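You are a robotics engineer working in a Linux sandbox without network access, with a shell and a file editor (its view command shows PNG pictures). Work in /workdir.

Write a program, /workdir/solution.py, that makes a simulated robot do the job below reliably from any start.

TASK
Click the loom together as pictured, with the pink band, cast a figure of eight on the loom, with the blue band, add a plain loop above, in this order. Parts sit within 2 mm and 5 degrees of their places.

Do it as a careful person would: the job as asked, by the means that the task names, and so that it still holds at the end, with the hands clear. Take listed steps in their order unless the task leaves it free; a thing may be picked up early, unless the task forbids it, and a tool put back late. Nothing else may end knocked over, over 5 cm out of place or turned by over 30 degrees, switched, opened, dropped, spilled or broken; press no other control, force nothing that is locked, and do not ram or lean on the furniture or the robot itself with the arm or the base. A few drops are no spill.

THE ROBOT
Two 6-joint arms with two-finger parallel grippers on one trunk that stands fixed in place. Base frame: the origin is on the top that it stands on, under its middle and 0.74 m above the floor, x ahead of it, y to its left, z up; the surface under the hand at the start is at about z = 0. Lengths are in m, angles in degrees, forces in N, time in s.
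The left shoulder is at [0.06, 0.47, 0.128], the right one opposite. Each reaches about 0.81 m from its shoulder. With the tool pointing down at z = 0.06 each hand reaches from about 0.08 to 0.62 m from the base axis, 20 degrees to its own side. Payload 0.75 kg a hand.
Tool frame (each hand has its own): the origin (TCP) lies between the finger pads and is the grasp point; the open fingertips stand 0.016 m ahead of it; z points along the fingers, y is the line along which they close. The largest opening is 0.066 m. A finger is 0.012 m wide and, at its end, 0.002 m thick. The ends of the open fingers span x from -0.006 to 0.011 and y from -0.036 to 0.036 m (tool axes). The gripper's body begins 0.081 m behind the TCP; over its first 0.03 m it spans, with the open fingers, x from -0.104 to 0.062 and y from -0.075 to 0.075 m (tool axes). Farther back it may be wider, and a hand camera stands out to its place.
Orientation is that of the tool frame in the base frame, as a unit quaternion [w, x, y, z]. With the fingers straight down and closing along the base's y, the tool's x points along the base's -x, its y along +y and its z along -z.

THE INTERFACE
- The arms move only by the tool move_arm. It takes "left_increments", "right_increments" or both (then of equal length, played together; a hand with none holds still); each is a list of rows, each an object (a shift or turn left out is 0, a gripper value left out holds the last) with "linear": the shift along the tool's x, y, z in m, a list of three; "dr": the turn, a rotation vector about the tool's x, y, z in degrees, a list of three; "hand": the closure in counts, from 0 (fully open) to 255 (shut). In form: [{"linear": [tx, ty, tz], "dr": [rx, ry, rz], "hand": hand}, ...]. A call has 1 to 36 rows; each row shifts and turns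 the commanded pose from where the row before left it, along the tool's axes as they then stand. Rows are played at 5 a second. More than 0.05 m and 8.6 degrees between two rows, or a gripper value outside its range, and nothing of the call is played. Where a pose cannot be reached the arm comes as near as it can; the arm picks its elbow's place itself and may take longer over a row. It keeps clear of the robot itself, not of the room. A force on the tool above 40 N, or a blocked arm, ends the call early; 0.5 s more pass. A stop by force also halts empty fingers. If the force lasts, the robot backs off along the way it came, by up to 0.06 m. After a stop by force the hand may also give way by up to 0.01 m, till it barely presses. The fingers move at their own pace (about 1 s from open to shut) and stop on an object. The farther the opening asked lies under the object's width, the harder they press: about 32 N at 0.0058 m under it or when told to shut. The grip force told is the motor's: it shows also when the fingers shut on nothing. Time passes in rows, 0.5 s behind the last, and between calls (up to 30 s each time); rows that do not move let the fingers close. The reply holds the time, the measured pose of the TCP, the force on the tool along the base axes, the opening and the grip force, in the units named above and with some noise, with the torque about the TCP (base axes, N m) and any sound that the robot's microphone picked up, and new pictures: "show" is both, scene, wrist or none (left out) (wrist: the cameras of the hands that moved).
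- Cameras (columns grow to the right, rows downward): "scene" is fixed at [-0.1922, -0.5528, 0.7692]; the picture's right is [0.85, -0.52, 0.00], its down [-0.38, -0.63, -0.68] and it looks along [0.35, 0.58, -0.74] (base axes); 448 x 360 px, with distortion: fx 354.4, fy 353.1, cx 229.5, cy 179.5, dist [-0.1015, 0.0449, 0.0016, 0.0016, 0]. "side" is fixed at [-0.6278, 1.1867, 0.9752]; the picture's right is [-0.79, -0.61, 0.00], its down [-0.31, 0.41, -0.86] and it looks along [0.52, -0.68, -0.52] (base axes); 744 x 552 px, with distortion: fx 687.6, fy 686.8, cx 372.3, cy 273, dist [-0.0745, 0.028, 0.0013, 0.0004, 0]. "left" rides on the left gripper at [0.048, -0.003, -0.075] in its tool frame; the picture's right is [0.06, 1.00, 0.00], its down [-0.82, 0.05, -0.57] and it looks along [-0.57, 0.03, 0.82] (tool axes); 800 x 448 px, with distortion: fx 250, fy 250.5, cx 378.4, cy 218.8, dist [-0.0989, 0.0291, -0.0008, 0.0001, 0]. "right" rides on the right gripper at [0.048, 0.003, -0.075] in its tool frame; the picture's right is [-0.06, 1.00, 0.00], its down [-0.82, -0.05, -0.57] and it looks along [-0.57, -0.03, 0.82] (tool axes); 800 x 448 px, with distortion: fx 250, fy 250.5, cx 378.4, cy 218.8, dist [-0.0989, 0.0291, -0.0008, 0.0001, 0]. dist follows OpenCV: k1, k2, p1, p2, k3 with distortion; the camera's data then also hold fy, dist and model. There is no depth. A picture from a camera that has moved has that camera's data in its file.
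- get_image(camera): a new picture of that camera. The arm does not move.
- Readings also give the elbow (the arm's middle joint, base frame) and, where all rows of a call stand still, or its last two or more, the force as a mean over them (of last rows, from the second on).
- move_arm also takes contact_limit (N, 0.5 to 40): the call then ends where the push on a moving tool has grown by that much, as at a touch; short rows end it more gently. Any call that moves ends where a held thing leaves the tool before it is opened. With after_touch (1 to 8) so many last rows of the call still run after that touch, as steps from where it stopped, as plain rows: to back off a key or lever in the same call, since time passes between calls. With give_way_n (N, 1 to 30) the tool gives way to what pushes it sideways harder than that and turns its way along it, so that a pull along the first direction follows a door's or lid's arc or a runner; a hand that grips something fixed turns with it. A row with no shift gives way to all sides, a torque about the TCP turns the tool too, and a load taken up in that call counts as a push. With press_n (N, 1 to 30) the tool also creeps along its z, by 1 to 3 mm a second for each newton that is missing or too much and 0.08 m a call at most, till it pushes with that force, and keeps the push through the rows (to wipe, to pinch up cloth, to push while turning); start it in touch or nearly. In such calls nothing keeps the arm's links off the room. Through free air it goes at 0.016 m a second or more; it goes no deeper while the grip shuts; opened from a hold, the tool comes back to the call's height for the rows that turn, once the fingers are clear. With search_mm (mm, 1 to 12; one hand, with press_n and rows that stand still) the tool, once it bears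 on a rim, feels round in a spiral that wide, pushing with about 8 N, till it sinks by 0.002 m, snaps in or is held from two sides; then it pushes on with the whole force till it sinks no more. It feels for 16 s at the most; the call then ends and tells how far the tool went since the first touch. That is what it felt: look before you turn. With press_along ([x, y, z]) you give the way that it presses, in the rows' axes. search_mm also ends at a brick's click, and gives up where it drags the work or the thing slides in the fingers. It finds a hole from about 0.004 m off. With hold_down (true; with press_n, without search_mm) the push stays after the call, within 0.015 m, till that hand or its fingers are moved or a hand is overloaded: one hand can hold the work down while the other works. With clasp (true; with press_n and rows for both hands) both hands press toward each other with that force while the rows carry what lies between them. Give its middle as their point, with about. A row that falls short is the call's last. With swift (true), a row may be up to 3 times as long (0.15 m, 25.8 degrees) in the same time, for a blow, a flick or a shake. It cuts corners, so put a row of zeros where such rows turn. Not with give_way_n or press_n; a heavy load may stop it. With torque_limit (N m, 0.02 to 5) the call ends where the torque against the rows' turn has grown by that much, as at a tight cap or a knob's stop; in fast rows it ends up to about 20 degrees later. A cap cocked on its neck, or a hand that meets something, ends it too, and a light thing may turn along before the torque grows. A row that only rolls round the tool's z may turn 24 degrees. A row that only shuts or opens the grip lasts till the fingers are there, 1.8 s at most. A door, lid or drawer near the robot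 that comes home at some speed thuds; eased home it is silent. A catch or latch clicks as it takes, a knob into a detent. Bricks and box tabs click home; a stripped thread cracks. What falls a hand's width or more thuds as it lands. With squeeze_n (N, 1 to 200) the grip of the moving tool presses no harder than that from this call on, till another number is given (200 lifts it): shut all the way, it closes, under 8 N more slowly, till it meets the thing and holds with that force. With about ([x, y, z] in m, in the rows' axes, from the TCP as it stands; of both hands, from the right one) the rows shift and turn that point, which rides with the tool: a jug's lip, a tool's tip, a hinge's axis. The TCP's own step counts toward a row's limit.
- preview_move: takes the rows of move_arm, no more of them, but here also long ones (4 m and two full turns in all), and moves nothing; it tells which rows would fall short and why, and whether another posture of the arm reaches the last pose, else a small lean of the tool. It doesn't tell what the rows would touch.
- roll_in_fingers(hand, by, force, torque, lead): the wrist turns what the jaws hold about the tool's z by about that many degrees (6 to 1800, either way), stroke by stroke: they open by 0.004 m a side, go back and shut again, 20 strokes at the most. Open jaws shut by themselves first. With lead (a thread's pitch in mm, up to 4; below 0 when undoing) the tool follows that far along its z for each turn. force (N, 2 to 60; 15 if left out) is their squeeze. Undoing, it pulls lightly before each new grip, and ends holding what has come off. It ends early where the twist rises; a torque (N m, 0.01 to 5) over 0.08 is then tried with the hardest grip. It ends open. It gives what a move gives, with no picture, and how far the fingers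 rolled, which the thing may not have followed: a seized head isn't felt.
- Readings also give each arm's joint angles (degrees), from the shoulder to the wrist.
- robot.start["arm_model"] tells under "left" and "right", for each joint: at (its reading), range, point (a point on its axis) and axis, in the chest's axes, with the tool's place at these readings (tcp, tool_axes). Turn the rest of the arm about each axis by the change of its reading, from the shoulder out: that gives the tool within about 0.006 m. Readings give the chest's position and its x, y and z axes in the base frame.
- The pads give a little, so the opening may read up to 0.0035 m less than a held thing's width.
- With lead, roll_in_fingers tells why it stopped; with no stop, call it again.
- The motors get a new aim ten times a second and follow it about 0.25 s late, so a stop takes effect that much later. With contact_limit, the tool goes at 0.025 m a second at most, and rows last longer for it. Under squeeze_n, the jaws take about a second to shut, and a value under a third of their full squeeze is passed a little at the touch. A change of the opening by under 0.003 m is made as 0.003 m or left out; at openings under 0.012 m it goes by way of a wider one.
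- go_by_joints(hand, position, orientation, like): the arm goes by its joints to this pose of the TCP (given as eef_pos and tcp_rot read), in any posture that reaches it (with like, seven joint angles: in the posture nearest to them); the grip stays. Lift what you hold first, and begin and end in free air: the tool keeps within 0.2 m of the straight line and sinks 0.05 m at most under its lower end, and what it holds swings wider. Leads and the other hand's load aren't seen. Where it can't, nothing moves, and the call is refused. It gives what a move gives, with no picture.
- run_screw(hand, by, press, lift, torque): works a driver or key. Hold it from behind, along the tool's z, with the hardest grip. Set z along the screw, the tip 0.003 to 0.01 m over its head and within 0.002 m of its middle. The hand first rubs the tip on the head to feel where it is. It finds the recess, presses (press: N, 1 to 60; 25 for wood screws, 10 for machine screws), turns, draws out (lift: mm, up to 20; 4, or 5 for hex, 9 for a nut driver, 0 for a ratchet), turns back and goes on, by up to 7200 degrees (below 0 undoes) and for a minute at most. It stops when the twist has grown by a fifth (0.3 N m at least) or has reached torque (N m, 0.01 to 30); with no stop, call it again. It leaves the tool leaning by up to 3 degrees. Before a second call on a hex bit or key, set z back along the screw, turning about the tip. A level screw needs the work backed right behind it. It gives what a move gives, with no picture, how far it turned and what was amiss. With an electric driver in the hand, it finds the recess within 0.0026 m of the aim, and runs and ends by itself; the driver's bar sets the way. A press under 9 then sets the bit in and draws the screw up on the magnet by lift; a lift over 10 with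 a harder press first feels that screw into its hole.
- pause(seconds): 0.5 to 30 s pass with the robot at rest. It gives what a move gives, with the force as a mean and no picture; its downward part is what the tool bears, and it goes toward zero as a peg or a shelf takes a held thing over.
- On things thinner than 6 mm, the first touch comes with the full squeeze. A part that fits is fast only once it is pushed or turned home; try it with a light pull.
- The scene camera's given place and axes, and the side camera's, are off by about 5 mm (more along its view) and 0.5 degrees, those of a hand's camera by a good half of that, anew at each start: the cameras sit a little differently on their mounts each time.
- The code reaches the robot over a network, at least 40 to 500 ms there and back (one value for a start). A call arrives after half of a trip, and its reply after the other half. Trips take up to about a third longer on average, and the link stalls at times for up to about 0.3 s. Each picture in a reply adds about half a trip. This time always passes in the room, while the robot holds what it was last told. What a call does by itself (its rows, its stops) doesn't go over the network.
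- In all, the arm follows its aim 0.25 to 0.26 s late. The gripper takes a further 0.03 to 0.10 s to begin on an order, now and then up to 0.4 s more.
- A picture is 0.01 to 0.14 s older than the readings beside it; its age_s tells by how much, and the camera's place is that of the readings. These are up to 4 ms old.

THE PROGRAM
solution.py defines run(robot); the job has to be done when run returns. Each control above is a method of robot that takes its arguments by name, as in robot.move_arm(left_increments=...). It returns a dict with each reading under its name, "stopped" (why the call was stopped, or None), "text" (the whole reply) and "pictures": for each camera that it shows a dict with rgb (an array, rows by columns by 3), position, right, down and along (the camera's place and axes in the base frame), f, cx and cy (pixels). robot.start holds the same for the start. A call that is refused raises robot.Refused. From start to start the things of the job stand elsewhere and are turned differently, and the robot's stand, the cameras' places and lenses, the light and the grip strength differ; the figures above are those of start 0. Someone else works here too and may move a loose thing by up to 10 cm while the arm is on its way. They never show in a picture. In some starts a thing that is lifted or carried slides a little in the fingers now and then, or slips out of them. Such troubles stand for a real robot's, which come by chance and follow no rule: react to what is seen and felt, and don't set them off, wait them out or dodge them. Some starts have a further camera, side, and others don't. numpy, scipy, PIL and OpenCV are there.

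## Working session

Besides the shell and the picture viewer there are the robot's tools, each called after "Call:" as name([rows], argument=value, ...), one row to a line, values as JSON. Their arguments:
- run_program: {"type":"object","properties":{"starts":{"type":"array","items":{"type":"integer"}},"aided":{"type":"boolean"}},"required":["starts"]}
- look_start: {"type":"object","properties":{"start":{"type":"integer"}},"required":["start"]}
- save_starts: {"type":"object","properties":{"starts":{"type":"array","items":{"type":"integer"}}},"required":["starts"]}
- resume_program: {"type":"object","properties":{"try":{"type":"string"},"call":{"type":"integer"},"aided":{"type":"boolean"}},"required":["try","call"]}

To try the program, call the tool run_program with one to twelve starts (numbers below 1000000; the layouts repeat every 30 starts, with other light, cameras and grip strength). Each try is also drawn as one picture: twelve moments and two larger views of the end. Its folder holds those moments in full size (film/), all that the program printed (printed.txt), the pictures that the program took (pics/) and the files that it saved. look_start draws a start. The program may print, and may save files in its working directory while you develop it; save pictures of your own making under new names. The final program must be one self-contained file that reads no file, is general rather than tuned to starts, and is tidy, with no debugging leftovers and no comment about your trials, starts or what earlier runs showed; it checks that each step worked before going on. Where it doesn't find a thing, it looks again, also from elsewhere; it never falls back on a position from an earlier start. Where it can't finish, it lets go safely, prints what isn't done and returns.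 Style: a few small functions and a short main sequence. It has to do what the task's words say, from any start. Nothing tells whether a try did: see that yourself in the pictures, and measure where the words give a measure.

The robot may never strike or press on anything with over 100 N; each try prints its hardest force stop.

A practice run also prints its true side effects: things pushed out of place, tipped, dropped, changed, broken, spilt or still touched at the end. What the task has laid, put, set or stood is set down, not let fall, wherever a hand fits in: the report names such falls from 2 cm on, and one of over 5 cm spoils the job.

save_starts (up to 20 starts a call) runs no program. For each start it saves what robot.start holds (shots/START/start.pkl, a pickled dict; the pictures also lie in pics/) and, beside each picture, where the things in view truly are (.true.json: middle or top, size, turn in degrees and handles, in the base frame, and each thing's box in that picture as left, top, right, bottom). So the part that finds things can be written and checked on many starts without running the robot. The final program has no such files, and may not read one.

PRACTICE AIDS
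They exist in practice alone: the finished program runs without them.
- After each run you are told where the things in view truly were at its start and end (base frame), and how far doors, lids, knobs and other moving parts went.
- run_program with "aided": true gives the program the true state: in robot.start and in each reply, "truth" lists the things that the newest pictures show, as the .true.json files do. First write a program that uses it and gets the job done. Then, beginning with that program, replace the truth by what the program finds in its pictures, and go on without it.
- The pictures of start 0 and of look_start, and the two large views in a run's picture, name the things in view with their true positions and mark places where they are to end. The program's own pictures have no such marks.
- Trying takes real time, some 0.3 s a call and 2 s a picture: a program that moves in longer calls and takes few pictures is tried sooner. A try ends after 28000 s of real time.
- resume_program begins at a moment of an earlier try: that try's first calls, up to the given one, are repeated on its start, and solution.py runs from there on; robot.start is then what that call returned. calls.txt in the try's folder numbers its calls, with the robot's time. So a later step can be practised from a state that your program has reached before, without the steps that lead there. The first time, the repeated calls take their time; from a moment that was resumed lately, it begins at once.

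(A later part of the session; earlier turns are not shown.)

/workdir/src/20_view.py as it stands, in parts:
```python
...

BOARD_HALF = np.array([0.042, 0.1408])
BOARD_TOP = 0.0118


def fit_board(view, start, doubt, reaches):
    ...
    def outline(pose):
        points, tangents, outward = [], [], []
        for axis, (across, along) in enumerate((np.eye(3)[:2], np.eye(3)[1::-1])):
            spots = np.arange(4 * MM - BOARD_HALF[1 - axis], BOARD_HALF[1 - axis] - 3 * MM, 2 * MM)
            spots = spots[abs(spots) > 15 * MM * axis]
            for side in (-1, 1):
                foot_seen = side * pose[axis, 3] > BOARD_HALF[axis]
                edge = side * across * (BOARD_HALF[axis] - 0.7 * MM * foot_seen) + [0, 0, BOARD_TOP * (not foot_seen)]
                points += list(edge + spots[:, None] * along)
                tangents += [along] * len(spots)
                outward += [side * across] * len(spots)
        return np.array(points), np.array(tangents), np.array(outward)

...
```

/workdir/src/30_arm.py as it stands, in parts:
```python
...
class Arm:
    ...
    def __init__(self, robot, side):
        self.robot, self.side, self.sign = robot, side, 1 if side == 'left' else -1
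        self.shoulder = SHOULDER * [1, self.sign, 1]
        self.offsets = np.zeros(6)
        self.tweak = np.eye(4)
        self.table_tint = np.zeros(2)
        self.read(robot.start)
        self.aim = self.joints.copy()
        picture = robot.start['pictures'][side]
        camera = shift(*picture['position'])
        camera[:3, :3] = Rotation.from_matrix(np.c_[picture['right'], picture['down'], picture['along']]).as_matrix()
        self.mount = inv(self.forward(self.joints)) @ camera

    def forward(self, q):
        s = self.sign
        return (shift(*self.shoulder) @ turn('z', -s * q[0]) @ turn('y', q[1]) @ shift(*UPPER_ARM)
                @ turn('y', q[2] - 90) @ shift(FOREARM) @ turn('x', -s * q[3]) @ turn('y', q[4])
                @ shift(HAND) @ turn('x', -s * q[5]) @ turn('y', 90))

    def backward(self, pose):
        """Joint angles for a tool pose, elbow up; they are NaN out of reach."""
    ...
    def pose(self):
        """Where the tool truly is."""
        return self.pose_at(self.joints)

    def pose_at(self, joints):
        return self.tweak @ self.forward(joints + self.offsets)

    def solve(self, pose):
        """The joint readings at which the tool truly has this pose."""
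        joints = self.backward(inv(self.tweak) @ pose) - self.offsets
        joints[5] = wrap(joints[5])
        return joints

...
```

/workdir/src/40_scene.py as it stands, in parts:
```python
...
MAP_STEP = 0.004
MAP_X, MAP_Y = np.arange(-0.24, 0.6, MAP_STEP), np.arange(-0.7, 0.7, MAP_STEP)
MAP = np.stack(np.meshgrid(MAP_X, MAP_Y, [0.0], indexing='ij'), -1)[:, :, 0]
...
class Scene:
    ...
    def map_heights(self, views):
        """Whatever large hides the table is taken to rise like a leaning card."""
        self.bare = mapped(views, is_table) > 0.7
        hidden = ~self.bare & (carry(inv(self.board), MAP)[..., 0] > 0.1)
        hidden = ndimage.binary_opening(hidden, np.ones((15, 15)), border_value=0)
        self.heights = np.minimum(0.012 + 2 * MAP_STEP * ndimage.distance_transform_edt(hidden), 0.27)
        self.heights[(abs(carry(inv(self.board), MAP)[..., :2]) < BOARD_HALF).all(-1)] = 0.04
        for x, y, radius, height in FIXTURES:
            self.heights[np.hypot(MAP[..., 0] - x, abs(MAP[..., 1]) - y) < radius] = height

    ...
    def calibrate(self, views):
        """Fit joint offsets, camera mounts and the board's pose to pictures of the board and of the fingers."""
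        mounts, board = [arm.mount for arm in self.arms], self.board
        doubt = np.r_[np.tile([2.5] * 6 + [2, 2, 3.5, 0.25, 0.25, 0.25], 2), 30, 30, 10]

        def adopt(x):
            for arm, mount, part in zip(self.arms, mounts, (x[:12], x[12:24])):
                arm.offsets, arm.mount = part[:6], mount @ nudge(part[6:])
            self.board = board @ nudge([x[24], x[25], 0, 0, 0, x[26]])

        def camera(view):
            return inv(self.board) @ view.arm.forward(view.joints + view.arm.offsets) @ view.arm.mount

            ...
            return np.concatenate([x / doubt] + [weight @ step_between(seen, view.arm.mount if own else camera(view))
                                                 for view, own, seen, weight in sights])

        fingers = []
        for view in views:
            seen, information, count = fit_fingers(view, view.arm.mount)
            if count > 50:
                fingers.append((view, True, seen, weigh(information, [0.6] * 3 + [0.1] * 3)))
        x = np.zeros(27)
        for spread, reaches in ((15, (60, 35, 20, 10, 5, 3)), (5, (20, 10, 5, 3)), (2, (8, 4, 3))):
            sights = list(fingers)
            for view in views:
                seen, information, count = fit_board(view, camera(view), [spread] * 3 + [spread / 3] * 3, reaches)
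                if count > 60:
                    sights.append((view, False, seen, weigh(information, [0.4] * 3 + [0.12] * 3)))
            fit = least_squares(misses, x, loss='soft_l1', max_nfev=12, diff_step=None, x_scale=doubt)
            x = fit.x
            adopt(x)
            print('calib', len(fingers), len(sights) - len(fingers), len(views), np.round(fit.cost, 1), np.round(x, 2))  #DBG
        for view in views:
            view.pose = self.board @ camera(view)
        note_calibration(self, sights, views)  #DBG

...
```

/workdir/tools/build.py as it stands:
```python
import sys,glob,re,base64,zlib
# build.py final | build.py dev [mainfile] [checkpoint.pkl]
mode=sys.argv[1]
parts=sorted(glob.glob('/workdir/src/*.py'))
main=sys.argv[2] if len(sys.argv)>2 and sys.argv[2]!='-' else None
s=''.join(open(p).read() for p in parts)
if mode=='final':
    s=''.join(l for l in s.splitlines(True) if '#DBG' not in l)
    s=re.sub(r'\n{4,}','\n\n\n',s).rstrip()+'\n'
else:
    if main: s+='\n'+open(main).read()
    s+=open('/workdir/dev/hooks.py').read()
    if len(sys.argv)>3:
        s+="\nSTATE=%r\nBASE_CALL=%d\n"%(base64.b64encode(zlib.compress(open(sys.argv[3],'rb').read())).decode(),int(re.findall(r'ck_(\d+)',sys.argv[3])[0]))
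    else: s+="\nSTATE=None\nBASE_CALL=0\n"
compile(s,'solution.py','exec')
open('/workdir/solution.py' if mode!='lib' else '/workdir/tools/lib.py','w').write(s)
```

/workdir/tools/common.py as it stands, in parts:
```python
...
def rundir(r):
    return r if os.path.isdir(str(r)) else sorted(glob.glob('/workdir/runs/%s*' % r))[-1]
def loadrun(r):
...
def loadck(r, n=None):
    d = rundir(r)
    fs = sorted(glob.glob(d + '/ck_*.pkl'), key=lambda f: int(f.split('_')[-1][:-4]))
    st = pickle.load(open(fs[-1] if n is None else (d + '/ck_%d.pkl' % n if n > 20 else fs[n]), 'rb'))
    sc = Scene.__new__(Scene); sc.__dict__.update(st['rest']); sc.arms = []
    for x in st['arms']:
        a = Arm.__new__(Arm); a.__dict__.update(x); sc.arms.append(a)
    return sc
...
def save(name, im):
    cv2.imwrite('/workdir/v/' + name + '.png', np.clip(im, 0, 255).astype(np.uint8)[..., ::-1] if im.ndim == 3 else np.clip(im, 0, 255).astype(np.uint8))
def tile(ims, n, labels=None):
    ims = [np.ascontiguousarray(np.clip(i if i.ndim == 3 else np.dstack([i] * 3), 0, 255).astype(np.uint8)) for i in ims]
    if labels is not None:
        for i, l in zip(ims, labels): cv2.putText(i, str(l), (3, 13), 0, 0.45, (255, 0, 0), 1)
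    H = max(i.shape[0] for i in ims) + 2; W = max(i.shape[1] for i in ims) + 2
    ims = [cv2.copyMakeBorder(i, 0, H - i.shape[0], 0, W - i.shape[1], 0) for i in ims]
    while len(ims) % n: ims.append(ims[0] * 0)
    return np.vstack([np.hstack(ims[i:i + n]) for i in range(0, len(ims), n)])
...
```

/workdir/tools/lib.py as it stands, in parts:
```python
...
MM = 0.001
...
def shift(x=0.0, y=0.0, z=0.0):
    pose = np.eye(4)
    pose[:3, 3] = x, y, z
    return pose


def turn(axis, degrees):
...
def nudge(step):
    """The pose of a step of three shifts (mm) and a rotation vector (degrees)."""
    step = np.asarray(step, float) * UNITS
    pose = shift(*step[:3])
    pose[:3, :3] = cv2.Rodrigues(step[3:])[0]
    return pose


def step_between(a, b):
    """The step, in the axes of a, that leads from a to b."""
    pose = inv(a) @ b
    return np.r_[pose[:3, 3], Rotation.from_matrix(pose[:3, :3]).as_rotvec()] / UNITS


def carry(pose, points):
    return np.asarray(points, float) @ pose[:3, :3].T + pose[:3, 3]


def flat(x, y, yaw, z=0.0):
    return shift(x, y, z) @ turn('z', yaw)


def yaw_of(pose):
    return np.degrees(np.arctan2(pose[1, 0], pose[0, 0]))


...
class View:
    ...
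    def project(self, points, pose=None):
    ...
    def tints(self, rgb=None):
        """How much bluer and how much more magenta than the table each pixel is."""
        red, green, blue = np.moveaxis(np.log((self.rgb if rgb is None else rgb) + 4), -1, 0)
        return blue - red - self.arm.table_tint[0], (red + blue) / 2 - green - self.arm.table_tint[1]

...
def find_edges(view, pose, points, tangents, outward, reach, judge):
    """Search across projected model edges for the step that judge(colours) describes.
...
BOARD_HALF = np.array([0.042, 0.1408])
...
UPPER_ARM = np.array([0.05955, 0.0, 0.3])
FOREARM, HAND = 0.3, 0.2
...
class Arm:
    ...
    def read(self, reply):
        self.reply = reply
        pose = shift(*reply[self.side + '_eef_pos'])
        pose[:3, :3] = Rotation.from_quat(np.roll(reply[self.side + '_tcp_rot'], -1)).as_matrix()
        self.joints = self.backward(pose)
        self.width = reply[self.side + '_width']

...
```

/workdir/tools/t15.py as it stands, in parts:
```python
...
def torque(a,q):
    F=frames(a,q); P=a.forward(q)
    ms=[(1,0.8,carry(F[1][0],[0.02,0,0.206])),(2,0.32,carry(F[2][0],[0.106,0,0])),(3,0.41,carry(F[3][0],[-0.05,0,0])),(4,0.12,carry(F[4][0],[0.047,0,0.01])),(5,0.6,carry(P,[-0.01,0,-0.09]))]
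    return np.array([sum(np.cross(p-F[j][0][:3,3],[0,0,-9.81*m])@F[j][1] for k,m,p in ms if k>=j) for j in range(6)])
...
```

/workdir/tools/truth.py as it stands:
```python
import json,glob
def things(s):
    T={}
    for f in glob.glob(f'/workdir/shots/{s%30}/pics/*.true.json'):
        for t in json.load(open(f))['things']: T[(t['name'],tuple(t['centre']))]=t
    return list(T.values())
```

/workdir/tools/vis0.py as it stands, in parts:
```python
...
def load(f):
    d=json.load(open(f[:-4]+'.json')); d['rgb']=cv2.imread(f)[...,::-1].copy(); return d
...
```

```bash
cd /workdir && sed -i "s|return r if os.path.isdir(str(r)) else sorted(glob.glob('/workdir/runs/%s\*' % r))\[-1\]|return '/workdir/runs/' + r if os.path.isdir('/workdir/runs/' + r) else sorted(glob.glob('/workdir/runs/%s*' % r))[-1]|" tools/common.py && cat > tools/t16.py <<'EOF'
from common import *
from truth import things
exec(open('/workdir/tools/t15.py').read().split('runs=')[0])
runs=['013_start0']+['014_start%d'%i for i in (1,3,9,12,14,17,21,25)]
names=['sag2','sag3','sag4','sag5','shx','shy','shz','upx','upz','fore','hand','scale','bz','sin1','cos1','sin2','cos2','sin3','cos3','sin5','cos5','sin6','cos6','tiltx','tilty','camx','camy','camz','camrx','camry','camrz']
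def fk(a,q,g,tq):
    s=a.sign; r=np.radians(q)
    q=q+np.r_[0,g[:4]*tq[1:5],0]+[g[13]*np.sin(r[0])+g[14]*np.cos(r[0]),g[15]*np.sin(r[1])+g[16]*np.cos(r[1]),g[17]*np.sin(r[2])+g[18]*np.cos(r[2]),0,g[19]*np.sin(r[4])+g[20]*np.cos(r[4]),g[21]*np.sin(r[5])+g[22]*np.cos(r[5])]
    return (shift(*a.shoulder+g[4:7]*[1,s,1]*MM)@turn('x',g[23]*s)@turn('y',g[24]) @ turn('z', -s * q[0]) @ turn('y', q[1]) @ shift(*UPPER_ARM+np.r_[g[7],0,g[8]]*MM)
                @ turn('y', q[2] - 90) @ shift(FOREARM+g[9]*MM) @ turn('x', -s * q[3]) @ turn('y', q[4])
                @ shift(HAND+g[10]*MM) @ turn('x', -s * q[5]) @ turn('y', 90))
D=[]; G=len(names)
for ri,r in enumerate(runs):
    log,V=loadrun(r); s=int(r.split('start')[1])
    tb=[t for t in things(s) if t['name']=='loom board'][0]['centre']
    for n,own,seen,w in log['extra']['sights']:
        v=V[n]; tq=torque(v.arm,v.joints)
        def f(x):
            g=x[15:]; m=v.arm.mount@nudge(x[6:12])
            if own: return step_between(seen,m@nudge(g[25:31]))
            B=flat(tb[0],tb[1],0,g[12]*MM)@nudge([x[12],x[13],0,0,0,x[14]]); S=seen.copy(); S[:3,3]*=1+g[11]/100
            return step_between(S,inv(B)@fk(v.arm,v.joints+v.arm.offsets+x[:6],g,tq)@m)
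        f0=f(np.zeros(15+G)); J=np.array([f(e*0.01)-f0 for e in np.eye(15+G)]).T/0.01
        D.append((ri,v.arm.side=='right',own,n,w,f0,J,v.arm.offsets,v.joints))
pickle.dump((runs,names,D),open('/workdir/v/glob.pkl','wb'))
EOF
python3 tools/t16.py; cat > tools/t17.py <<'EOF'
from common import *
runs,names,D=pickle.load(open('/workdir/v/glob.pkl','rb')); G=len(names); R=len(runs)
def solve(use,fix=True,per=(),show=False):
    N=R*27+G+R*2*G; A=np.zeros((6*len(D),N)); b=np.zeros(6*len(D)); x0=np.zeros(N)
    doubt=np.r_[np.tile(np.r_[np.tile([2.5]*6+[3,3,5,.3,.3,.3],2),[0.2,0.2,0.05] if fix else [30,30,10]],R),[5 if n in use else 1e-6 for n in names],np.tile([per[n] if n in per else 1e-6 for n in names],2*R)]
    for i,(ri,rt,own,n,w,f0,J,off,q) in enumerate(D):
        J=w@J; s=slice(6*i,6*i+6); o=27*ri+12*rt
        A[s,o:o+12]=J[:,:12]; A[s,27*ri+24:27*ri+27]=J[:,12:15]; A[s,R*27:R*27+G]=J[:,15:]; k=R*27+G+(2*ri+rt)*G; A[s,k:k+G]=J[:,15:]; b[s]=w@f0; x0[o:o+6]=off
    keep=doubt>1e-5; A=A[:,keep]; d=doubt[keep]; x=np.zeros(keep.sum()); x0=x0[keep]
    for it in range(8):
        res=A@x+b; W=1/np.sqrt(1+res**2); x=-np.linalg.solve(A.T@(A*W[:,None])+np.diag(1/d**2),A.T@(W*b)+x0/d**2)
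    res=A@x+b; X=np.zeros(N); X[keep]=x
    cost=(np.sqrt(1+res**2)-1).sum()+0.5*(((x+x0)/d)**2).sum()
    if show:
        for i,dd in enumerate(D):
            if not dd[2] and dd[0] in show: print(runs[dd[0]],dd[3],np.linalg.solve(dd[4],res[6*i:6*i+6]),np.round(norm(res[6*i:6*i+6]),1),np.round(dd[8]))
    return cost,{n:round(X[R*27+i],2) for i,n in enumerate(names) if n in use},np.array([X[27*r+24:27*r+27] for r in range(R)])
if __name__=='__main__':
    use=[]; print(solve(use)[0])
    for k in range(8):
        c=sorted((solve(use+[n])[0],n) for n in names if n not in use); use.append(c[0][1]); print([(round(a),b) for a,b in c[:4]],{k:float(v) for k,v in solve(use)[1].items()})
    print(solve(use,False)[2].T)
    print(sorted((round(solve(use,per={n:s})[0]),n) for n in names for s in [0.2 if n[:3] in('sag','sin','cos','til','sca') or n[:4]=='camr' else 1.5])[:8])
EOF
time python3 tools/t17.py
```

```text
1228.380993236722
[(793, 'scale'), (1111, 'shy'), (1125, 'cos1'), (1134, 'hand')] {'scale': -1.49}
[(755, 'camrx'), (756, 'tilty'), (775, 'camy'), (781, 'hand')] {'scale': -1.51, 'camrx': 0.18}
[(722, 'tilty'), (751, 'hand'), (752, 'shx'), (752, 'shz')] {'scale': -1.44, 'tilty': -0.32, 'camrx': 0.17}
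[(707, 'tiltx'), (720, 'camx'), (720, 'upz'), (721, 'cos5')] {'scale': -1.49, 'tiltx': -0.38, 'tilty': -0.5, 'camrx': 0.15}
[(703, 'upz'), (704, 'upx'), (704, 'sag4'), (705, 'camx')] {'upz': -0.45, 'scale': -1.55, 'tiltx': -0.41, 'tilty': -0.53, 'camrx': 0.16}
[(696, 'hand'), (698, 'camy'), (700, 'camx'), (701, 'cos5')] {'upz': -0.78, 'hand': -0.68, 'scale': -1.52, 'tiltx': -0.48, 'tilty': -0.54, 'camrx': 0.14}
[(693, 'camx'), (694, 'sin1'), (695, 'cos5'), (695, 'camy')] {'upz': -0.79, 'hand': -0.68, 'scale': -1.52, 'tiltx': -0.48, 'tilty': -0.54, 'camx': -0.17, 'camrx': 0.14}
[(691, 'sin1'), (692, 'camry'), (692, 'cos5'), (692, 'camrz')] {'upz': -0.88, 'hand': -0.8, 'scale': -1.56, 'sin1': -0.15, 'tiltx': -0.48, 'tilty': -0.54, 'camx': -0.17, 'camrx': 0.14}
[[-0.92 -2.26  5.02 -3.07  0.94  0.29  2.06 -2.27 -0.66]
 [ 2.71  2.8  -0.13 -2.46  1.24  2.06 -0.78  0.95  0.71]
 [-0.07  1.03  0.06 -0.43  0.11  0.93  0.03  0.14  0.33]]
[(610, 'shx'), (631, 'shy'), (645, 'fore'), (648, 'sag2'), (657, 'cos3'), (658, 'sin2'), (674, 'upz'), (676, 'tilty')]
real	0m12.609s
user	0m24.547s
sys	0m0.062s
```

```bash
cd /workdir && cat > tools/t18.py <<'EOF'
from common import *
log,V=loadrun('013_start0'); sc=loadck('013_start0')
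ims=[V[n].rgb[::-1,::-1] for n in ('l9','l11','l13','r9','r11','r14')]
save('a',tile(ims,2,['l9','l11','l13','r9','r11','r14']))
EOF
python3 tools/t18.py
```

```text
(no output)
```

View /workdir/v/a.png

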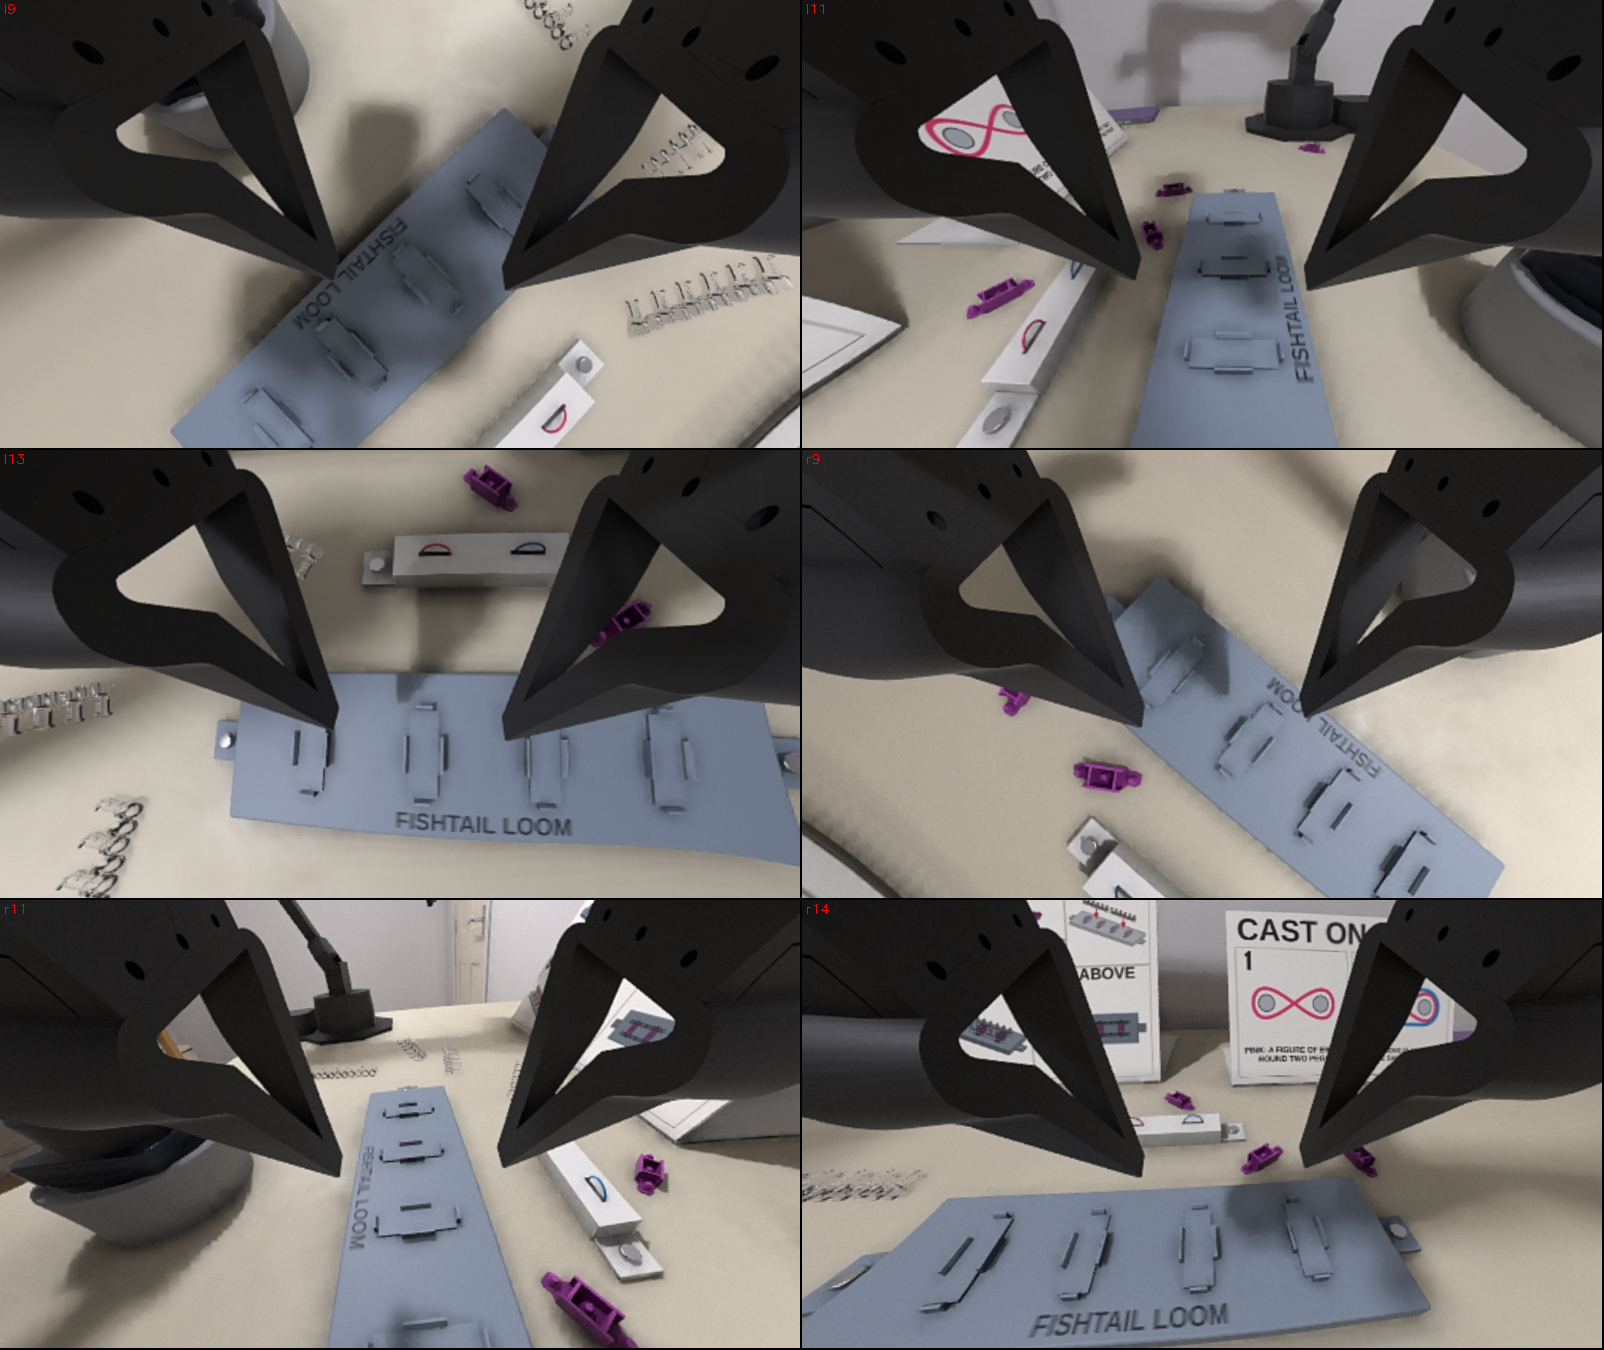

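```bash
cd /workdir && cat > tools/t19.py <<'EOF'
from common import *
from truth import things
runs,names,D=pickle.load(open('/workdir/v/glob.pkl','rb')); G=len(names)
dims=['W','L','H','r','pix','Wf','Lf','focal']
def model(eye,d):
    W,L,H,r,_,Wf,Lf,_=np.array([42,140.8,11.8,0,0,41.3,140.1,0])*MM+d*MM; P=[];T=[];O=[]
    for axis,(across,along) in enumerate((np.eye(3)[:2],np.eye(3)[1::-1])):
        spots=np.arange(4*MM-BOARD_HALF[1-axis],BOARD_HALF[1-axis]-3*MM,2*MM); spots=spots[abs(spots)>15*MM*axis]
        for side in(-1,1):
            foot=side*eye[axis]>BOARD_HALF[axis]; al=np.arctan2(BOARD_HALF[axis]-side*eye[axis],eye[2]-0.012)
            e=side*across*((Wf,Lf)[axis]) if foot else side*across*((W,L)[axis]-r+r*np.cos(al))+[0,0,H-r+r*np.sin(al)]
            P+=list(e+spots[:,None]*along);T+=[along]*len(spots);O+=[side*across]*len(spots)
    return np.array(P),np.array(T),np.array(O)
out=[]; cache={}
for (ri,rt,own,n,w,f0,J,off,q) in D:
    if ri not in cache: cache={ri:loadrun(runs[ri])}
    log,V=cache[ri]; v=V[n]
    if own: out.append((ri,rt,n,None,w@f0,np.c_[w@J,np.zeros((6,len(dims)))],off)); continue
    seen=[s for m,o,s,_ in log['extra']['sights'] if m==n and not o][0]
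    def judge(colours):
        blue, magenta = v.tints(colours); light = colours.mean(-1); plain = abs(magenta) < 0.2
        return blue, (blue > 0.28) & plain & (light > 30), (blue < 0.14) & plain & (light > 50)
    P,T,O=model(seen[:3,3],np.zeros(8)); pts,found,nor=find_edges(v,seen,P,T,O,3,judge)
    idx=[np.flatnonzero((P==p).all(1))[0] for p in pts]
    def res(step,d):
        uv=v.project(model(seen[:3,3],d)[0][idx],seen@nudge(step)); uv=v.matrix[:2,2]+(uv-v.matrix[:2,2])*(1+d[7]/100)
        return ((uv-found)*nor).sum(1)+d[4]
    r0=res(np.zeros(6),np.zeros(8)); Jc=np.array([res(e*0.01,np.zeros(8))-r0 for e in np.eye(6)]).T/0.01; Jd=np.array([res(np.zeros(6),e*0.01)-r0 for e in np.eye(8)]).T/0.01
    wt=np.sqrt(1/(0.75**2+r0**2))[:,None]
    # residual = r0 + Jc (f0 + J x + noise) + Jd d ; whiten with the pose noise
    Cn=np.eye(len(r0))+(wt*Jc)@np.diag(np.square([0.3]*3+[0.08]*3))@(wt*Jc).T; Li=inv(np.linalg.cholesky(Cn))
    M=Li@(wt*np.c_[Jc@J,Jd,r0+Jc@f0]); R=np.linalg.qr(np.c_[Li@(wt*np.c_[Jc,Jd])])[0]; M=R.T@M
    out.append((ri,rt,n,v.joints,M[:,-1],M[:,:-1],off))
pickle.dump((runs,names+dims,out),open('/workdir/v/glob2.pkl','wb'))
EOF
python3 tools/t19.py; cat > tools/t20.py <<'EOF'
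from common import *
runs,names,D=pickle.load(open('/workdir/v/glob2.pkl','rb')); G=len(names); R=len(runs)
def solve(use,fix=True,per={}):
    N=R*27+G+R*2*G; A=[]; x0=np.zeros(N)
    doubt=np.r_[np.tile(np.r_[np.tile([2.5]*6+[3,3,5,.3,.3,.3],2),[0.2,0.2,0.05] if fix else [30,30,10]],R),[5 if n in use else 1e-6 for n in names],np.tile([per[n] if n in per else 1e-6 for n in names],2*R)]
    keep=doubt>1e-5; b=np.concatenate([d[4] for d in D]); grp=np.concatenate([[i]*len(d[4]) for i,d in enumerate(D)])
    for ri,rt,n,q,f0,J,off in D:
        a=np.zeros((len(f0),N)); o=27*ri+12*rt
        a[:,o:o+12]=J[:,:12]; a[:,27*ri+24:27*ri+27]=J[:,12:15]; a[:,R*27:R*27+G]=J[:,15:]; k=R*27+G+(2*ri+rt)*G; a[:,k:k+G]=J[:,15:]; x0[o:o+6]=off; A.append(a[:,keep])
    A=np.vstack(A); d=doubt[keep]; x=np.zeros(keep.sum()); x0=x0[keep]
    for it in range(6):
        res=A@x+b; W=1/np.sqrt(1+res**2); x=-np.linalg.solve(A.T@(A*W[:,None])+np.diag(1/d**2),A.T@(W*b)+x0/d**2)
    res=A@x+b; X=np.zeros(N); X[keep]=x
    cost=(np.sqrt(1+res**2)-1).sum()+0.5*(((x+x0)/d)**2).sum()
    return cost,{n:float(round(X[R*27+i],2)) for i,n in enumerate(names) if n in use},np.array([X[27*r+24:27*r+27] for r in range(R)]),{n:X[R*27+G+names.index(n)::G] for n in per}
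use=['W','L','H','r','pix','Wf','Lf']; print(solve([])[0],solve(use)[:2])
per={'shx':2,'shy':2}
print(solve(use,per=per)[:2])
for k in range(4):
    c=sorted((solve(use+[n],per=per)[0],n) for n in names if n not in use+['scale']); use.append(c[0][1]); print([(round(a),b) for a,b in c[:5]],solve(use,per=per)[1])
print(solve(use,per=per)[3])
print(solve(use,False)[0],solve(use,False)[2].T)
print(sorted((round(solve(use,per={**per,n:s})[0]),n) for n in names for s in [0.2 if n[:3] in('sag','sin','cos','til','sca','pix','foc') or n[:4]=='camr' else 1.5])[:8])
EOF
time python3 tools/t20.py
```

```text
1908.5026611036903 (np.float64(996.7762394636723), {'W': 0.24, 'L': -0.45, 'H': -1.79, 'r': 2.32, 'pix': -0.33, 'Wf': 0.31, 'Lf': -0.38})
(np.float64(738.4186230528745), {'W': 0.29, 'L': -0.22, 'H': -1.89, 'r': 2.24, 'pix': -0.3, 'Wf': 0.29, 'Lf': -0.13})
[(714, 'hand'), (715, 'camy'), (724, 'fore'), (724, 'camrx'), (726, 'cos3')] {'hand': -0.95, 'W': 0.43, 'L': 0.13, 'H': -1.74, 'r': 1.96, 'pix': -0.41, 'Wf': 0.39, 'Lf': -0.14}
[(688, 'bz'), (688, 'shz'), (698, 'fore'), (703, 'cos3'), (705, 'upz')] {'hand': -1.45, 'bz': 2.03, 'W': 0.39, 'L': 0.03, 'H': -2.02, 'r': 2.76, 'pix': -0.27, 'Wf': 0.38, 'Lf': -0.05}
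[(678, 'camrx'), (681, 'sag3'), (681, 'camy'), (681, 'camz'), (681, 'tilty')] {'hand': -1.23, 'bz': 2.31, 'camrx': 0.09, 'W': 0.32, 'L': -0.16, 'H': -2.01, 'r': 3.09, 'pix': -0.19, 'Wf': 0.29, 'Lf': -0.12}
[(671, 'tilty'), (673, 'camx'), (674, 'sag3'), (675, 'sin2'), (676, 'focal')] {'hand': -1.23, 'bz': 2.58, 'tilty': -0.14, 'camrx': 0.09, 'W': 0.3, 'L': -0.19, 'H': -1.94, 'r': 3.08, 'pix': -0.18, 'Wf': 0.29, 'Lf': -0.19}
{'shx': array([-0.03,  1.42,  7.29, -3.14, -3.5 , -4.02,  1.47,  5.95,  2.01,  0.47,  6.76, -5.24, -1.25, -1.27,  4.05,  0.42,  3.97, -1.51]), 'shy': array([-2.21,  3.15, -0.38, -0.84,  1.02, -1.09,  0.84, -0.96,  1.63,  2.49,  2.95,  1.52,  1.98,  0.72, -1.33, -0.91,  3.47,  3.14])}
723.6725686630936 [[-0.9  -1.8   4.11 -4.12 -1.09  0.41  1.57 -3.38 -1.07]
 [ 2.63  1.88 -0.96 -2.12  0.27  1.9  -0.5   1.36 -0.15]
 [-0.11  0.87  0.02 -0.36  0.07  0.88 -0.01  0.24  0.3 ]]
[(635, 'tilty'), (640, 'H'), (645, 'Wf'), (647, 'r'), (651, 'bz'), (651, 'shz'), (654, 'L'), (655, 'W')]
real	0m13.356s
user	0m25.419s
sys	0m0.551s
```

```bash
cd /workdir && cat > tools/t21.py <<'EOF'
exec(open('/workdir/tools/t20.py').read().split("use=['W'")[0])
per={'shx':3,'shy':2,'shz':1,'tilty':0.25,'tiltx':0.25}
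for use in (['W','L','H','r','Wf','Lf'],['W','L','H','Wf','Lf'],['W','L','H','r','Wf','Lf','hand'],['W','L','H','r','Wf','Lf','hand','camy','camx','camz'],['W','L','H','r','Wf','Lf','hand','camy','camx','camz','sag2','sag3','sag4','sag5']):
    s=solve(use,per=per); print(s[:2])
print(s[3])
for n,sd in (('fore',1.5),('hand',1.5),('upz',1.5),('sag2',.1),('sag3',.2),('sag4',.3),('sag5',.3),('focal',0.3),('camx',.5),('camy',.5),('camz',.5)): print(n,solve(use,per={**per,n:sd})[0])
EOF
python3 tools/t21.py
```

```text
(np.float64(677.0618825536326), {'W': 0.08, 'L': -0.6, 'H': -2.31, 'r': 2.72, 'Wf': -0.02, 'Lf': -0.33})
(np.float64(709.5184103692922), {'W': -0.2, 'L': -0.85, 'H': -3.46, 'Wf': -0.13, 'Lf': -0.28})
(np.float64(658.1635882439305), {'hand': -0.85, 'W': 0.15, 'L': -0.4, 'H': -2.36, 'r': 2.71, 'Wf': -0.01, 'Lf': -0.36})
(np.float64(643.8531149743062), {'hand': -0.63, 'camx': -0.17, 'camy': -0.27, 'camz': -0.15, 'W': 0.11, 'L': -0.51, 'H': -2.39, 'r': 2.69, 'Wf': -0.02, 'Lf': -0.41})
(np.float64(634.6022357688587), {'sag2': -0.0, 'sag3': -0.07, 'sag4': 0.17, 'sag5': 0.19, 'hand': -0.29, 'camx': -0.17, 'camy': -0.27, 'camz': -0.18, 'W': 0.12, 'L': -0.44, 'H': -2.49, 'r': 2.6, 'Wf': 0.01, 'Lf': -0.39})
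{'shx': array([-0.06,  1.89,  8.44, -3.45, -4.26, -4.23,  1.46,  6.61,  2.28,  0.36,  7.73, -5.53, -1.33, -1.01,  4.33,  0.3 ,  4.56, -1.74]), 'shy': array([-2.16,  3.26,  0.16, -0.48,  1.56, -0.68,  1.11, -0.38,  1.98,  3.14,  3.49,  1.47,  2.36,  0.46, -1.01, -0.52,  3.87,  3.63]), 'shz': array([-1.47, -0.7 , -0.54, -1.56, -0.24, -1.92, -1.75, -0.11, -1.15, -0.36, -0.73, -0.6 , -1.36, -0.2 , -1.24, -0.14, -1.49, -1.38]), 'tilty': array([-0.33, -0.47,  0.47,  0.06, -0.46,  0.01,  0.03,  0.09, -0.08, -0.08, -0.12, -0.26, -0.14, -0.01,  0.08, -0.56, -0.21, -0.25]), 'tiltx': array([-0.1 , -0.19, -0.02, -0.11, -0.19, -0.07, -0.17, -0.05, -0.12, -0.3 , -0.17, -0.22, -0.05, -0.24, -0.09, -0.04, -0.4 , -0.28])}
fore 622.6756091224684
hand 629.8575597858912
upz 622.9222584700744
sag2 628.0637275863671
sag3 632.1740411778511
sag4 632.5756123423275
sag5 633.7904424914087
focal 629.2649726191706
camx 633.06578274849
camy 633.6300208440027
camz 632.2188813980779
```

```bash
cd /workdir && python3 - <<'EOF'
s=open('src/20_view.py').read()
s=s.replace('''BOARD_HALF = np.array([0.042, 0.1408])
BOARD_TOP = 0.0118
''','''BOARD_HALF = np.array([0.0421, 0.1402])
BOARD_TOP, BOARD_ROUNDING = 0.01, 0.0027
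''')
s=s.replace('''                foot_seen = side * pose[axis, 3] > BOARD_HALF[axis]
                edge = side * across * (BOARD_HALF[axis] - 0.7 * MM * foot_seen) + [0, 0, BOARD_TOP * (not foot_seen)]
''','''                slant = np.arctan2(BOARD_HALF[axis] - side * pose[axis, 3], pose[2, 3] - BOARD_TOP)
                inset, drop = BOARD_ROUNDING * (1 - np.array([np.cos(slant), np.sin(slant)]))
                inset, height = (inset, BOARD_TOP - drop) if slant > 0 else (0.7 * MM, 0.5 * MM)
                edge = side * across * (BOARD_HALF[axis] - inset) + [0, 0, height]
''')
open('src/20_view.py','w').write(s)
s=open('src/30_arm.py').read()
s=s.replace("        self.tweak = np.eye(4)\n","        self.stand = self.tweak = np.eye(4)\n")
s=s.replace("return self.tweak @ self.forward(joints + self.offsets)","return self.tweak @ self.stand @ self.forward(joints + self.offsets)")
s=s.replace("self.backward(inv(self.tweak) @ pose)","self.backward(inv(self.tweak @ self.stand) @ pose)")
open('src/30_arm.py','w').write(s)
s=open('src/40_scene.py').read()
s=s.replace("np.tile([2.5] * 6 + [2, 2, 3.5, 0.25, 0.25, 0.25], 2)","np.tile([2.5] * 6 + [2, 3, 4, 0.3, 0.3, 0.3] + [4, 2, 0.7, 0.2, 0.25, 0.01], 2)")
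s=s.replace('''(x[:12], x[12:24])):
                arm.offsets, arm.mount = part[:6], mount @ nudge(part[6:])
            self.board = board @ nudge([x[24], x[25], 0, 0, 0, x[26]])''','''(x[:18], x[18:36])):
                arm.offsets, arm.mount = part[:6], mount @ nudge(part[6:12])
                arm.stand = shift(*arm.shoulder) @ nudge(part[12:]) @ shift(*-arm.shoulder)
            self.board = board @ nudge([x[36], x[37], 0, 0, 0, x[38]])''')
s=s.replace("view.arm.forward(view.joints + view.arm.offsets) @ view.arm.mount","view.arm.pose_at(view.joints) @ view.arm.mount")
s=s.replace("x = np.zeros(27)","x = np.zeros(39)").replace("[0.4] * 3 + [0.12] * 3","[0.3] * 3 + [0.09] * 3")
old=s[s.index("        hidden = ~self.bare"):s.index("        self.heights[(abs(")]
new='''        hidden = ndimage.binary_opening(~self.bare & (MAP[..., 0] > self.board[0, 3] + 0.125), np.ones((12, 20)))
        beyond_foot = np.cumsum(np.maximum.accumulate(hidden), 0) * MAP_STEP
        self.heights = ndimage.maximum_filter(np.minimum(0.012 + 2 * beyond_foot, 0.27), (3, 7))
'''
s=s.replace(old,new)
open('src/40_scene.py','w').write(s)
EOF
python3 tools/build.py lib; cat >> tools/common.py <<'EOF'
def recal(r):
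    """re-run the calibration of a run offline; gives scene and views sharing its arms"""
    log, V = loadrun(r); sc = loadck(r, 0)
    for a in sc.arms:
        a.offsets = np.zeros(6); a.stand = np.eye(4)
    A = {a.side: a for a in sc.arms}
    for v in V.values(): v.arm = A[v.arm.side]
    n = max(i for i, v in enumerate(V.values()) if v.name in [s[0] for s in log['extra']['sights']])
    views = list(V.values())[:n + 1]
    for v in V.values(): v.pose = v.arm.pose_at(v.joints) @ v.arm.mount
    sc.calibrate(views)
    for v in V.values(): v.pose = v.arm.pose_at(v.joints) @ v.arm.mount
    return log, V, sc, views
RUNS = ['013_start0'] + ['014_start%d' % i for i in (1, 3, 9, 12, 14, 17, 21, 25)]
def cached(r):
    f = '/workdir/v/cal_%s.pkl' % r
    if not os.path.exists(f):
        log, V, sc, views = recal(r)
        for v in V.values(): v.rgb = np.uint8(v.rgb)
        pickle.dump((log, V, sc, views), open(f, 'wb'))
    log, V, sc, views = pickle.load(open(f, 'rb'))
    for v in V.values(): v.rgb = np.float32(v.rgb)
    return log, V, sc, views
EOF
cat > tools/t22.py <<'EOF'
from common import *
from truth import things
ims=[]
for r in RUNS:
    log,V,sc,views=cached(r); sc.map_heights(views); print(r,sc.board[:3,3]*1e3,yaw_of(sc.board))
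    h=sc.heights*900; im=np.dstack([h,h+sc.bare*90,h]).clip(0,255).astype(np.uint8); im=cv2.resize(im,None,fx=1.5,fy=1.5,interpolation=0)
    for t in things(int(r.split('start')[1])):
        if t['name'] in('leaflet','cast-on chart'):
            P=carry(flat(*t['centre'][:2],t['yaw']),[[a*t['size'][0]/2,b*t['size'][1]/2,0] for a,b in((1,1),(1,-1),(-1,-1),(-1,1))])
            cv2.polylines(im,[np.int32(np.c_[P[:,1]-MAP_Y[0],P[:,0]-MAP_X[0]]/MAP_STEP*1.5)],True,(255,0,0))
    ims.append(im[::-1,::-1])
save('a',tile(ims,3,RUNS))
EOF
time python3 tools/t22.py | grep -v "calib.*XX" | awk 'NR%4==3 || NR%4==0'
```

```text
calib 26 25 30 54.3 [ 1.24  0.73 -0.25 -3.64  0.22 -0.24 -0.14  0.05  0.18 -0.03  0.04 -0.01 -0.32  0.39 -0.66 -0.07 -0.38 -0.   -1.19  0.7  -0.14  3.23  0.86 -1.02  0.06 -0.1   0.23 -0.05 -0.01  0.01  0.35 -0.39 -0.05
  0.19 -0.5  -0.   -1.73 -1.2  -0.13]
013_start0 [184.01 -27.32   0.  ] -0.08939793065986833
calib 27 26 30 102.2 [-1.07  0.25 -0.54 -0.11  3.94 -2.86 -0.03  0.23  0.17  0.04 -0.02  0.01  0.34 -0.07  0.01 -0.    0.02  0.    1.11  0.02  0.14 -0.99 -1.28  0.35 -0.04 -0.04  0.25  0.    0.01  0.01 -0.32  0.08 -0.07
 -0.02  0.03  0.   -0.7  -1.12 -0.09]
calib 27 26 30 38.3 [-1.15  0.08 -0.62 -0.17  4.01 -2.96 -0.1   0.29  0.11  0.06  0.03  0.01  0.31 -0.06  0.    0.07  0.53  0.    1.11 -0.07  0.09 -1.   -1.18  0.33 -0.06  0.05  0.19  0.    0.03  0.01 -0.3   0.06 -1.16
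calib 30 27 30 96.8 [-0.66  0.41 -0.09  1.53 -1.22  0.16 -0.19  0.23  0.09  0.01  0.05  0.01  0.2   0.11  0.05  0.02 -0.08  0.    0.52  0.21 -0.15 -1.76 -1.04  2.77  0.04 -0.07  0.24 -0.02  0.    0.   -0.15 -0.11 -0.16
  0.01  0.02  0.   -2.78 -0.81  0.06]
calib 30 27 30 39.1 [-0.61  0.71 -0.04  1.67 -1.35  0.16 -0.17  0.13  0.1   0.02  0.05  0.01  0.17  0.42  0.13 -0.11 -0.6   0.    0.52  0.02 -0.19 -1.75 -0.92  2.76  0.05  0.03  0.16 -0.04  0.03  0.   -0.12 -0.42 -1.82
 -0.02 -0.03  0.   -2.72 -1.04  0.05]
 -0.06  0.01 -0.   -3.39  1.25  0.03]
calib 25 28 30 50.2 [ 0.15 -0.04 -0.03  0.71  0.52  0.6   0.01  0.2   0.28  0.03 -0.03 -0.02  0.01  0.28 -1.32 -0.11 -0.07 -0.   -0.02 -0.14  0.21 -1.24  1.72 -1.87  0.01  0.    0.07  0.02 -0.   -0.01  0.05 -0.29  0.11
 -0.08  0.01 -0.   -3.45  1.21  0.01]
014_start9 [281.39  67.87   0.  ] -0.3493522268286138
calib 29 29 30 47.1 [-0.73  0.09  0.15  1.98  0.37  0.71 -0.02  0.29  0.19  0.04 -0.02 -0.01  0.03  2.59 -0.46 -0.12 -0.14  0.   -0.86  0.26  0.05  3.3  -0.09 -2.53  0.18  0.21  0.16  0.03 -0.02  0.01  0.07 -2.6  -0.01
  0.28 -0.12 -0.   -5.53  0.27  0.02]
014_start12 [284.02 -28.61   0.  ] 0.14663810987978998
calib 28 26 30 193.4 [-1.65 -0.56  0.94  2.32  1.49 -0.92 -0.02  0.08  0.03  0.    0.01  0.02  0.22  0.37  0.01 -0.01  0.    0.   -0.31 -0.1   0.39  2.22 -1.98  0.46 -0.01 -0.01  0.12 -0.01  0.02  0.01 -0.18 -0.37 -0.01
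  0.12 -0.28 -0.   -2.98 -1.27 -0.1 ]
calib 28 26 30 54.6 [-1.51 -0.1   0.42  2.51  1.63 -0.73 -0.03  0.13  0.16 -0.01  0.02  0.01  0.22  2.63 -0.1  -0.1  -0.15  0.   -0.04  0.15  0.37  2.28 -2.07  0.6  -0.09 -0.12  0.16 -0.06  0.08  0.02 -0.16 -2.61 -0.18
calib 25 22 30 50.7 [-0.49  0.14 -0.25  1.4   0.03  0.46  0.21 -0.01  0.08 -0.02 -0.08 -0.02  0.02  1.09 -0.54 -0.01 -0.1   0.   -0.37 -0.05  0.45  0.72 -0.81 -1.79  0.12 -0.07  0.14 -0.03 -0.03  0.   -0.01 -1.08  0.3
  0.13 -0.01 -0.   -0.33 -2.2  -0.14]
calib 25 22 30 43.4 [-0.49  0.16 -0.27  1.41  0.05  0.46  0.21  0.    0.09 -0.02 -0.08 -0.02  0.01  1.15 -0.65 -0.01 -0.12  0.   -0.38  0.    0.45  0.73 -0.81 -1.8   0.09 -0.08  0.15 -0.04 -0.03  0.   -0.01 -1.13  0.3
  0.18 -0.04 -0.   -0.37 -2.25 -0.15]
 -0.02 -0.07  0.   -3.46  1.01 -0.12]
calib 30 28 30 41.8 [ 0.34  0.   -0.01 -1.62  1.17  0.86  0.08  0.11  0.14 -0.03 -0.04 -0.02  0.12 -0.92 -0.74  0.02  0.07 -0.    0.86  0.86  0.19 -2.03 -0.35  0.16  0.07 -0.05  0.08 -0.   -0.03 -0.   -0.06  0.92  0.04
  0.02 -0.79  0.   -3.39  0.73 -0.11]
014_start21 [282.63  71.09   0.  ] 0.24205238196353063
calib 27 28 30 63.9 [-1.89  0.56 -0.25  4.46  1.59 -0.64 -0.18  0.12  0.17 -0.02  0.05 -0.    0.15  4.06 -0.46 -0.54 -0.3   0.   -1.    0.25 -0.25  4.53 -0.29 -0.63 -0.05  0.02  0.12  0.    0.02  0.01 -0.06 -4.02 -0.75
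  0.18 -0.29 -0.   -4.82 -0.66  0.07]
014_start25 [233.74  20.77   0.  ] 0.38807921651839944
real	0m58.190s
user	1m12.585s
sys	0m0.630s
```

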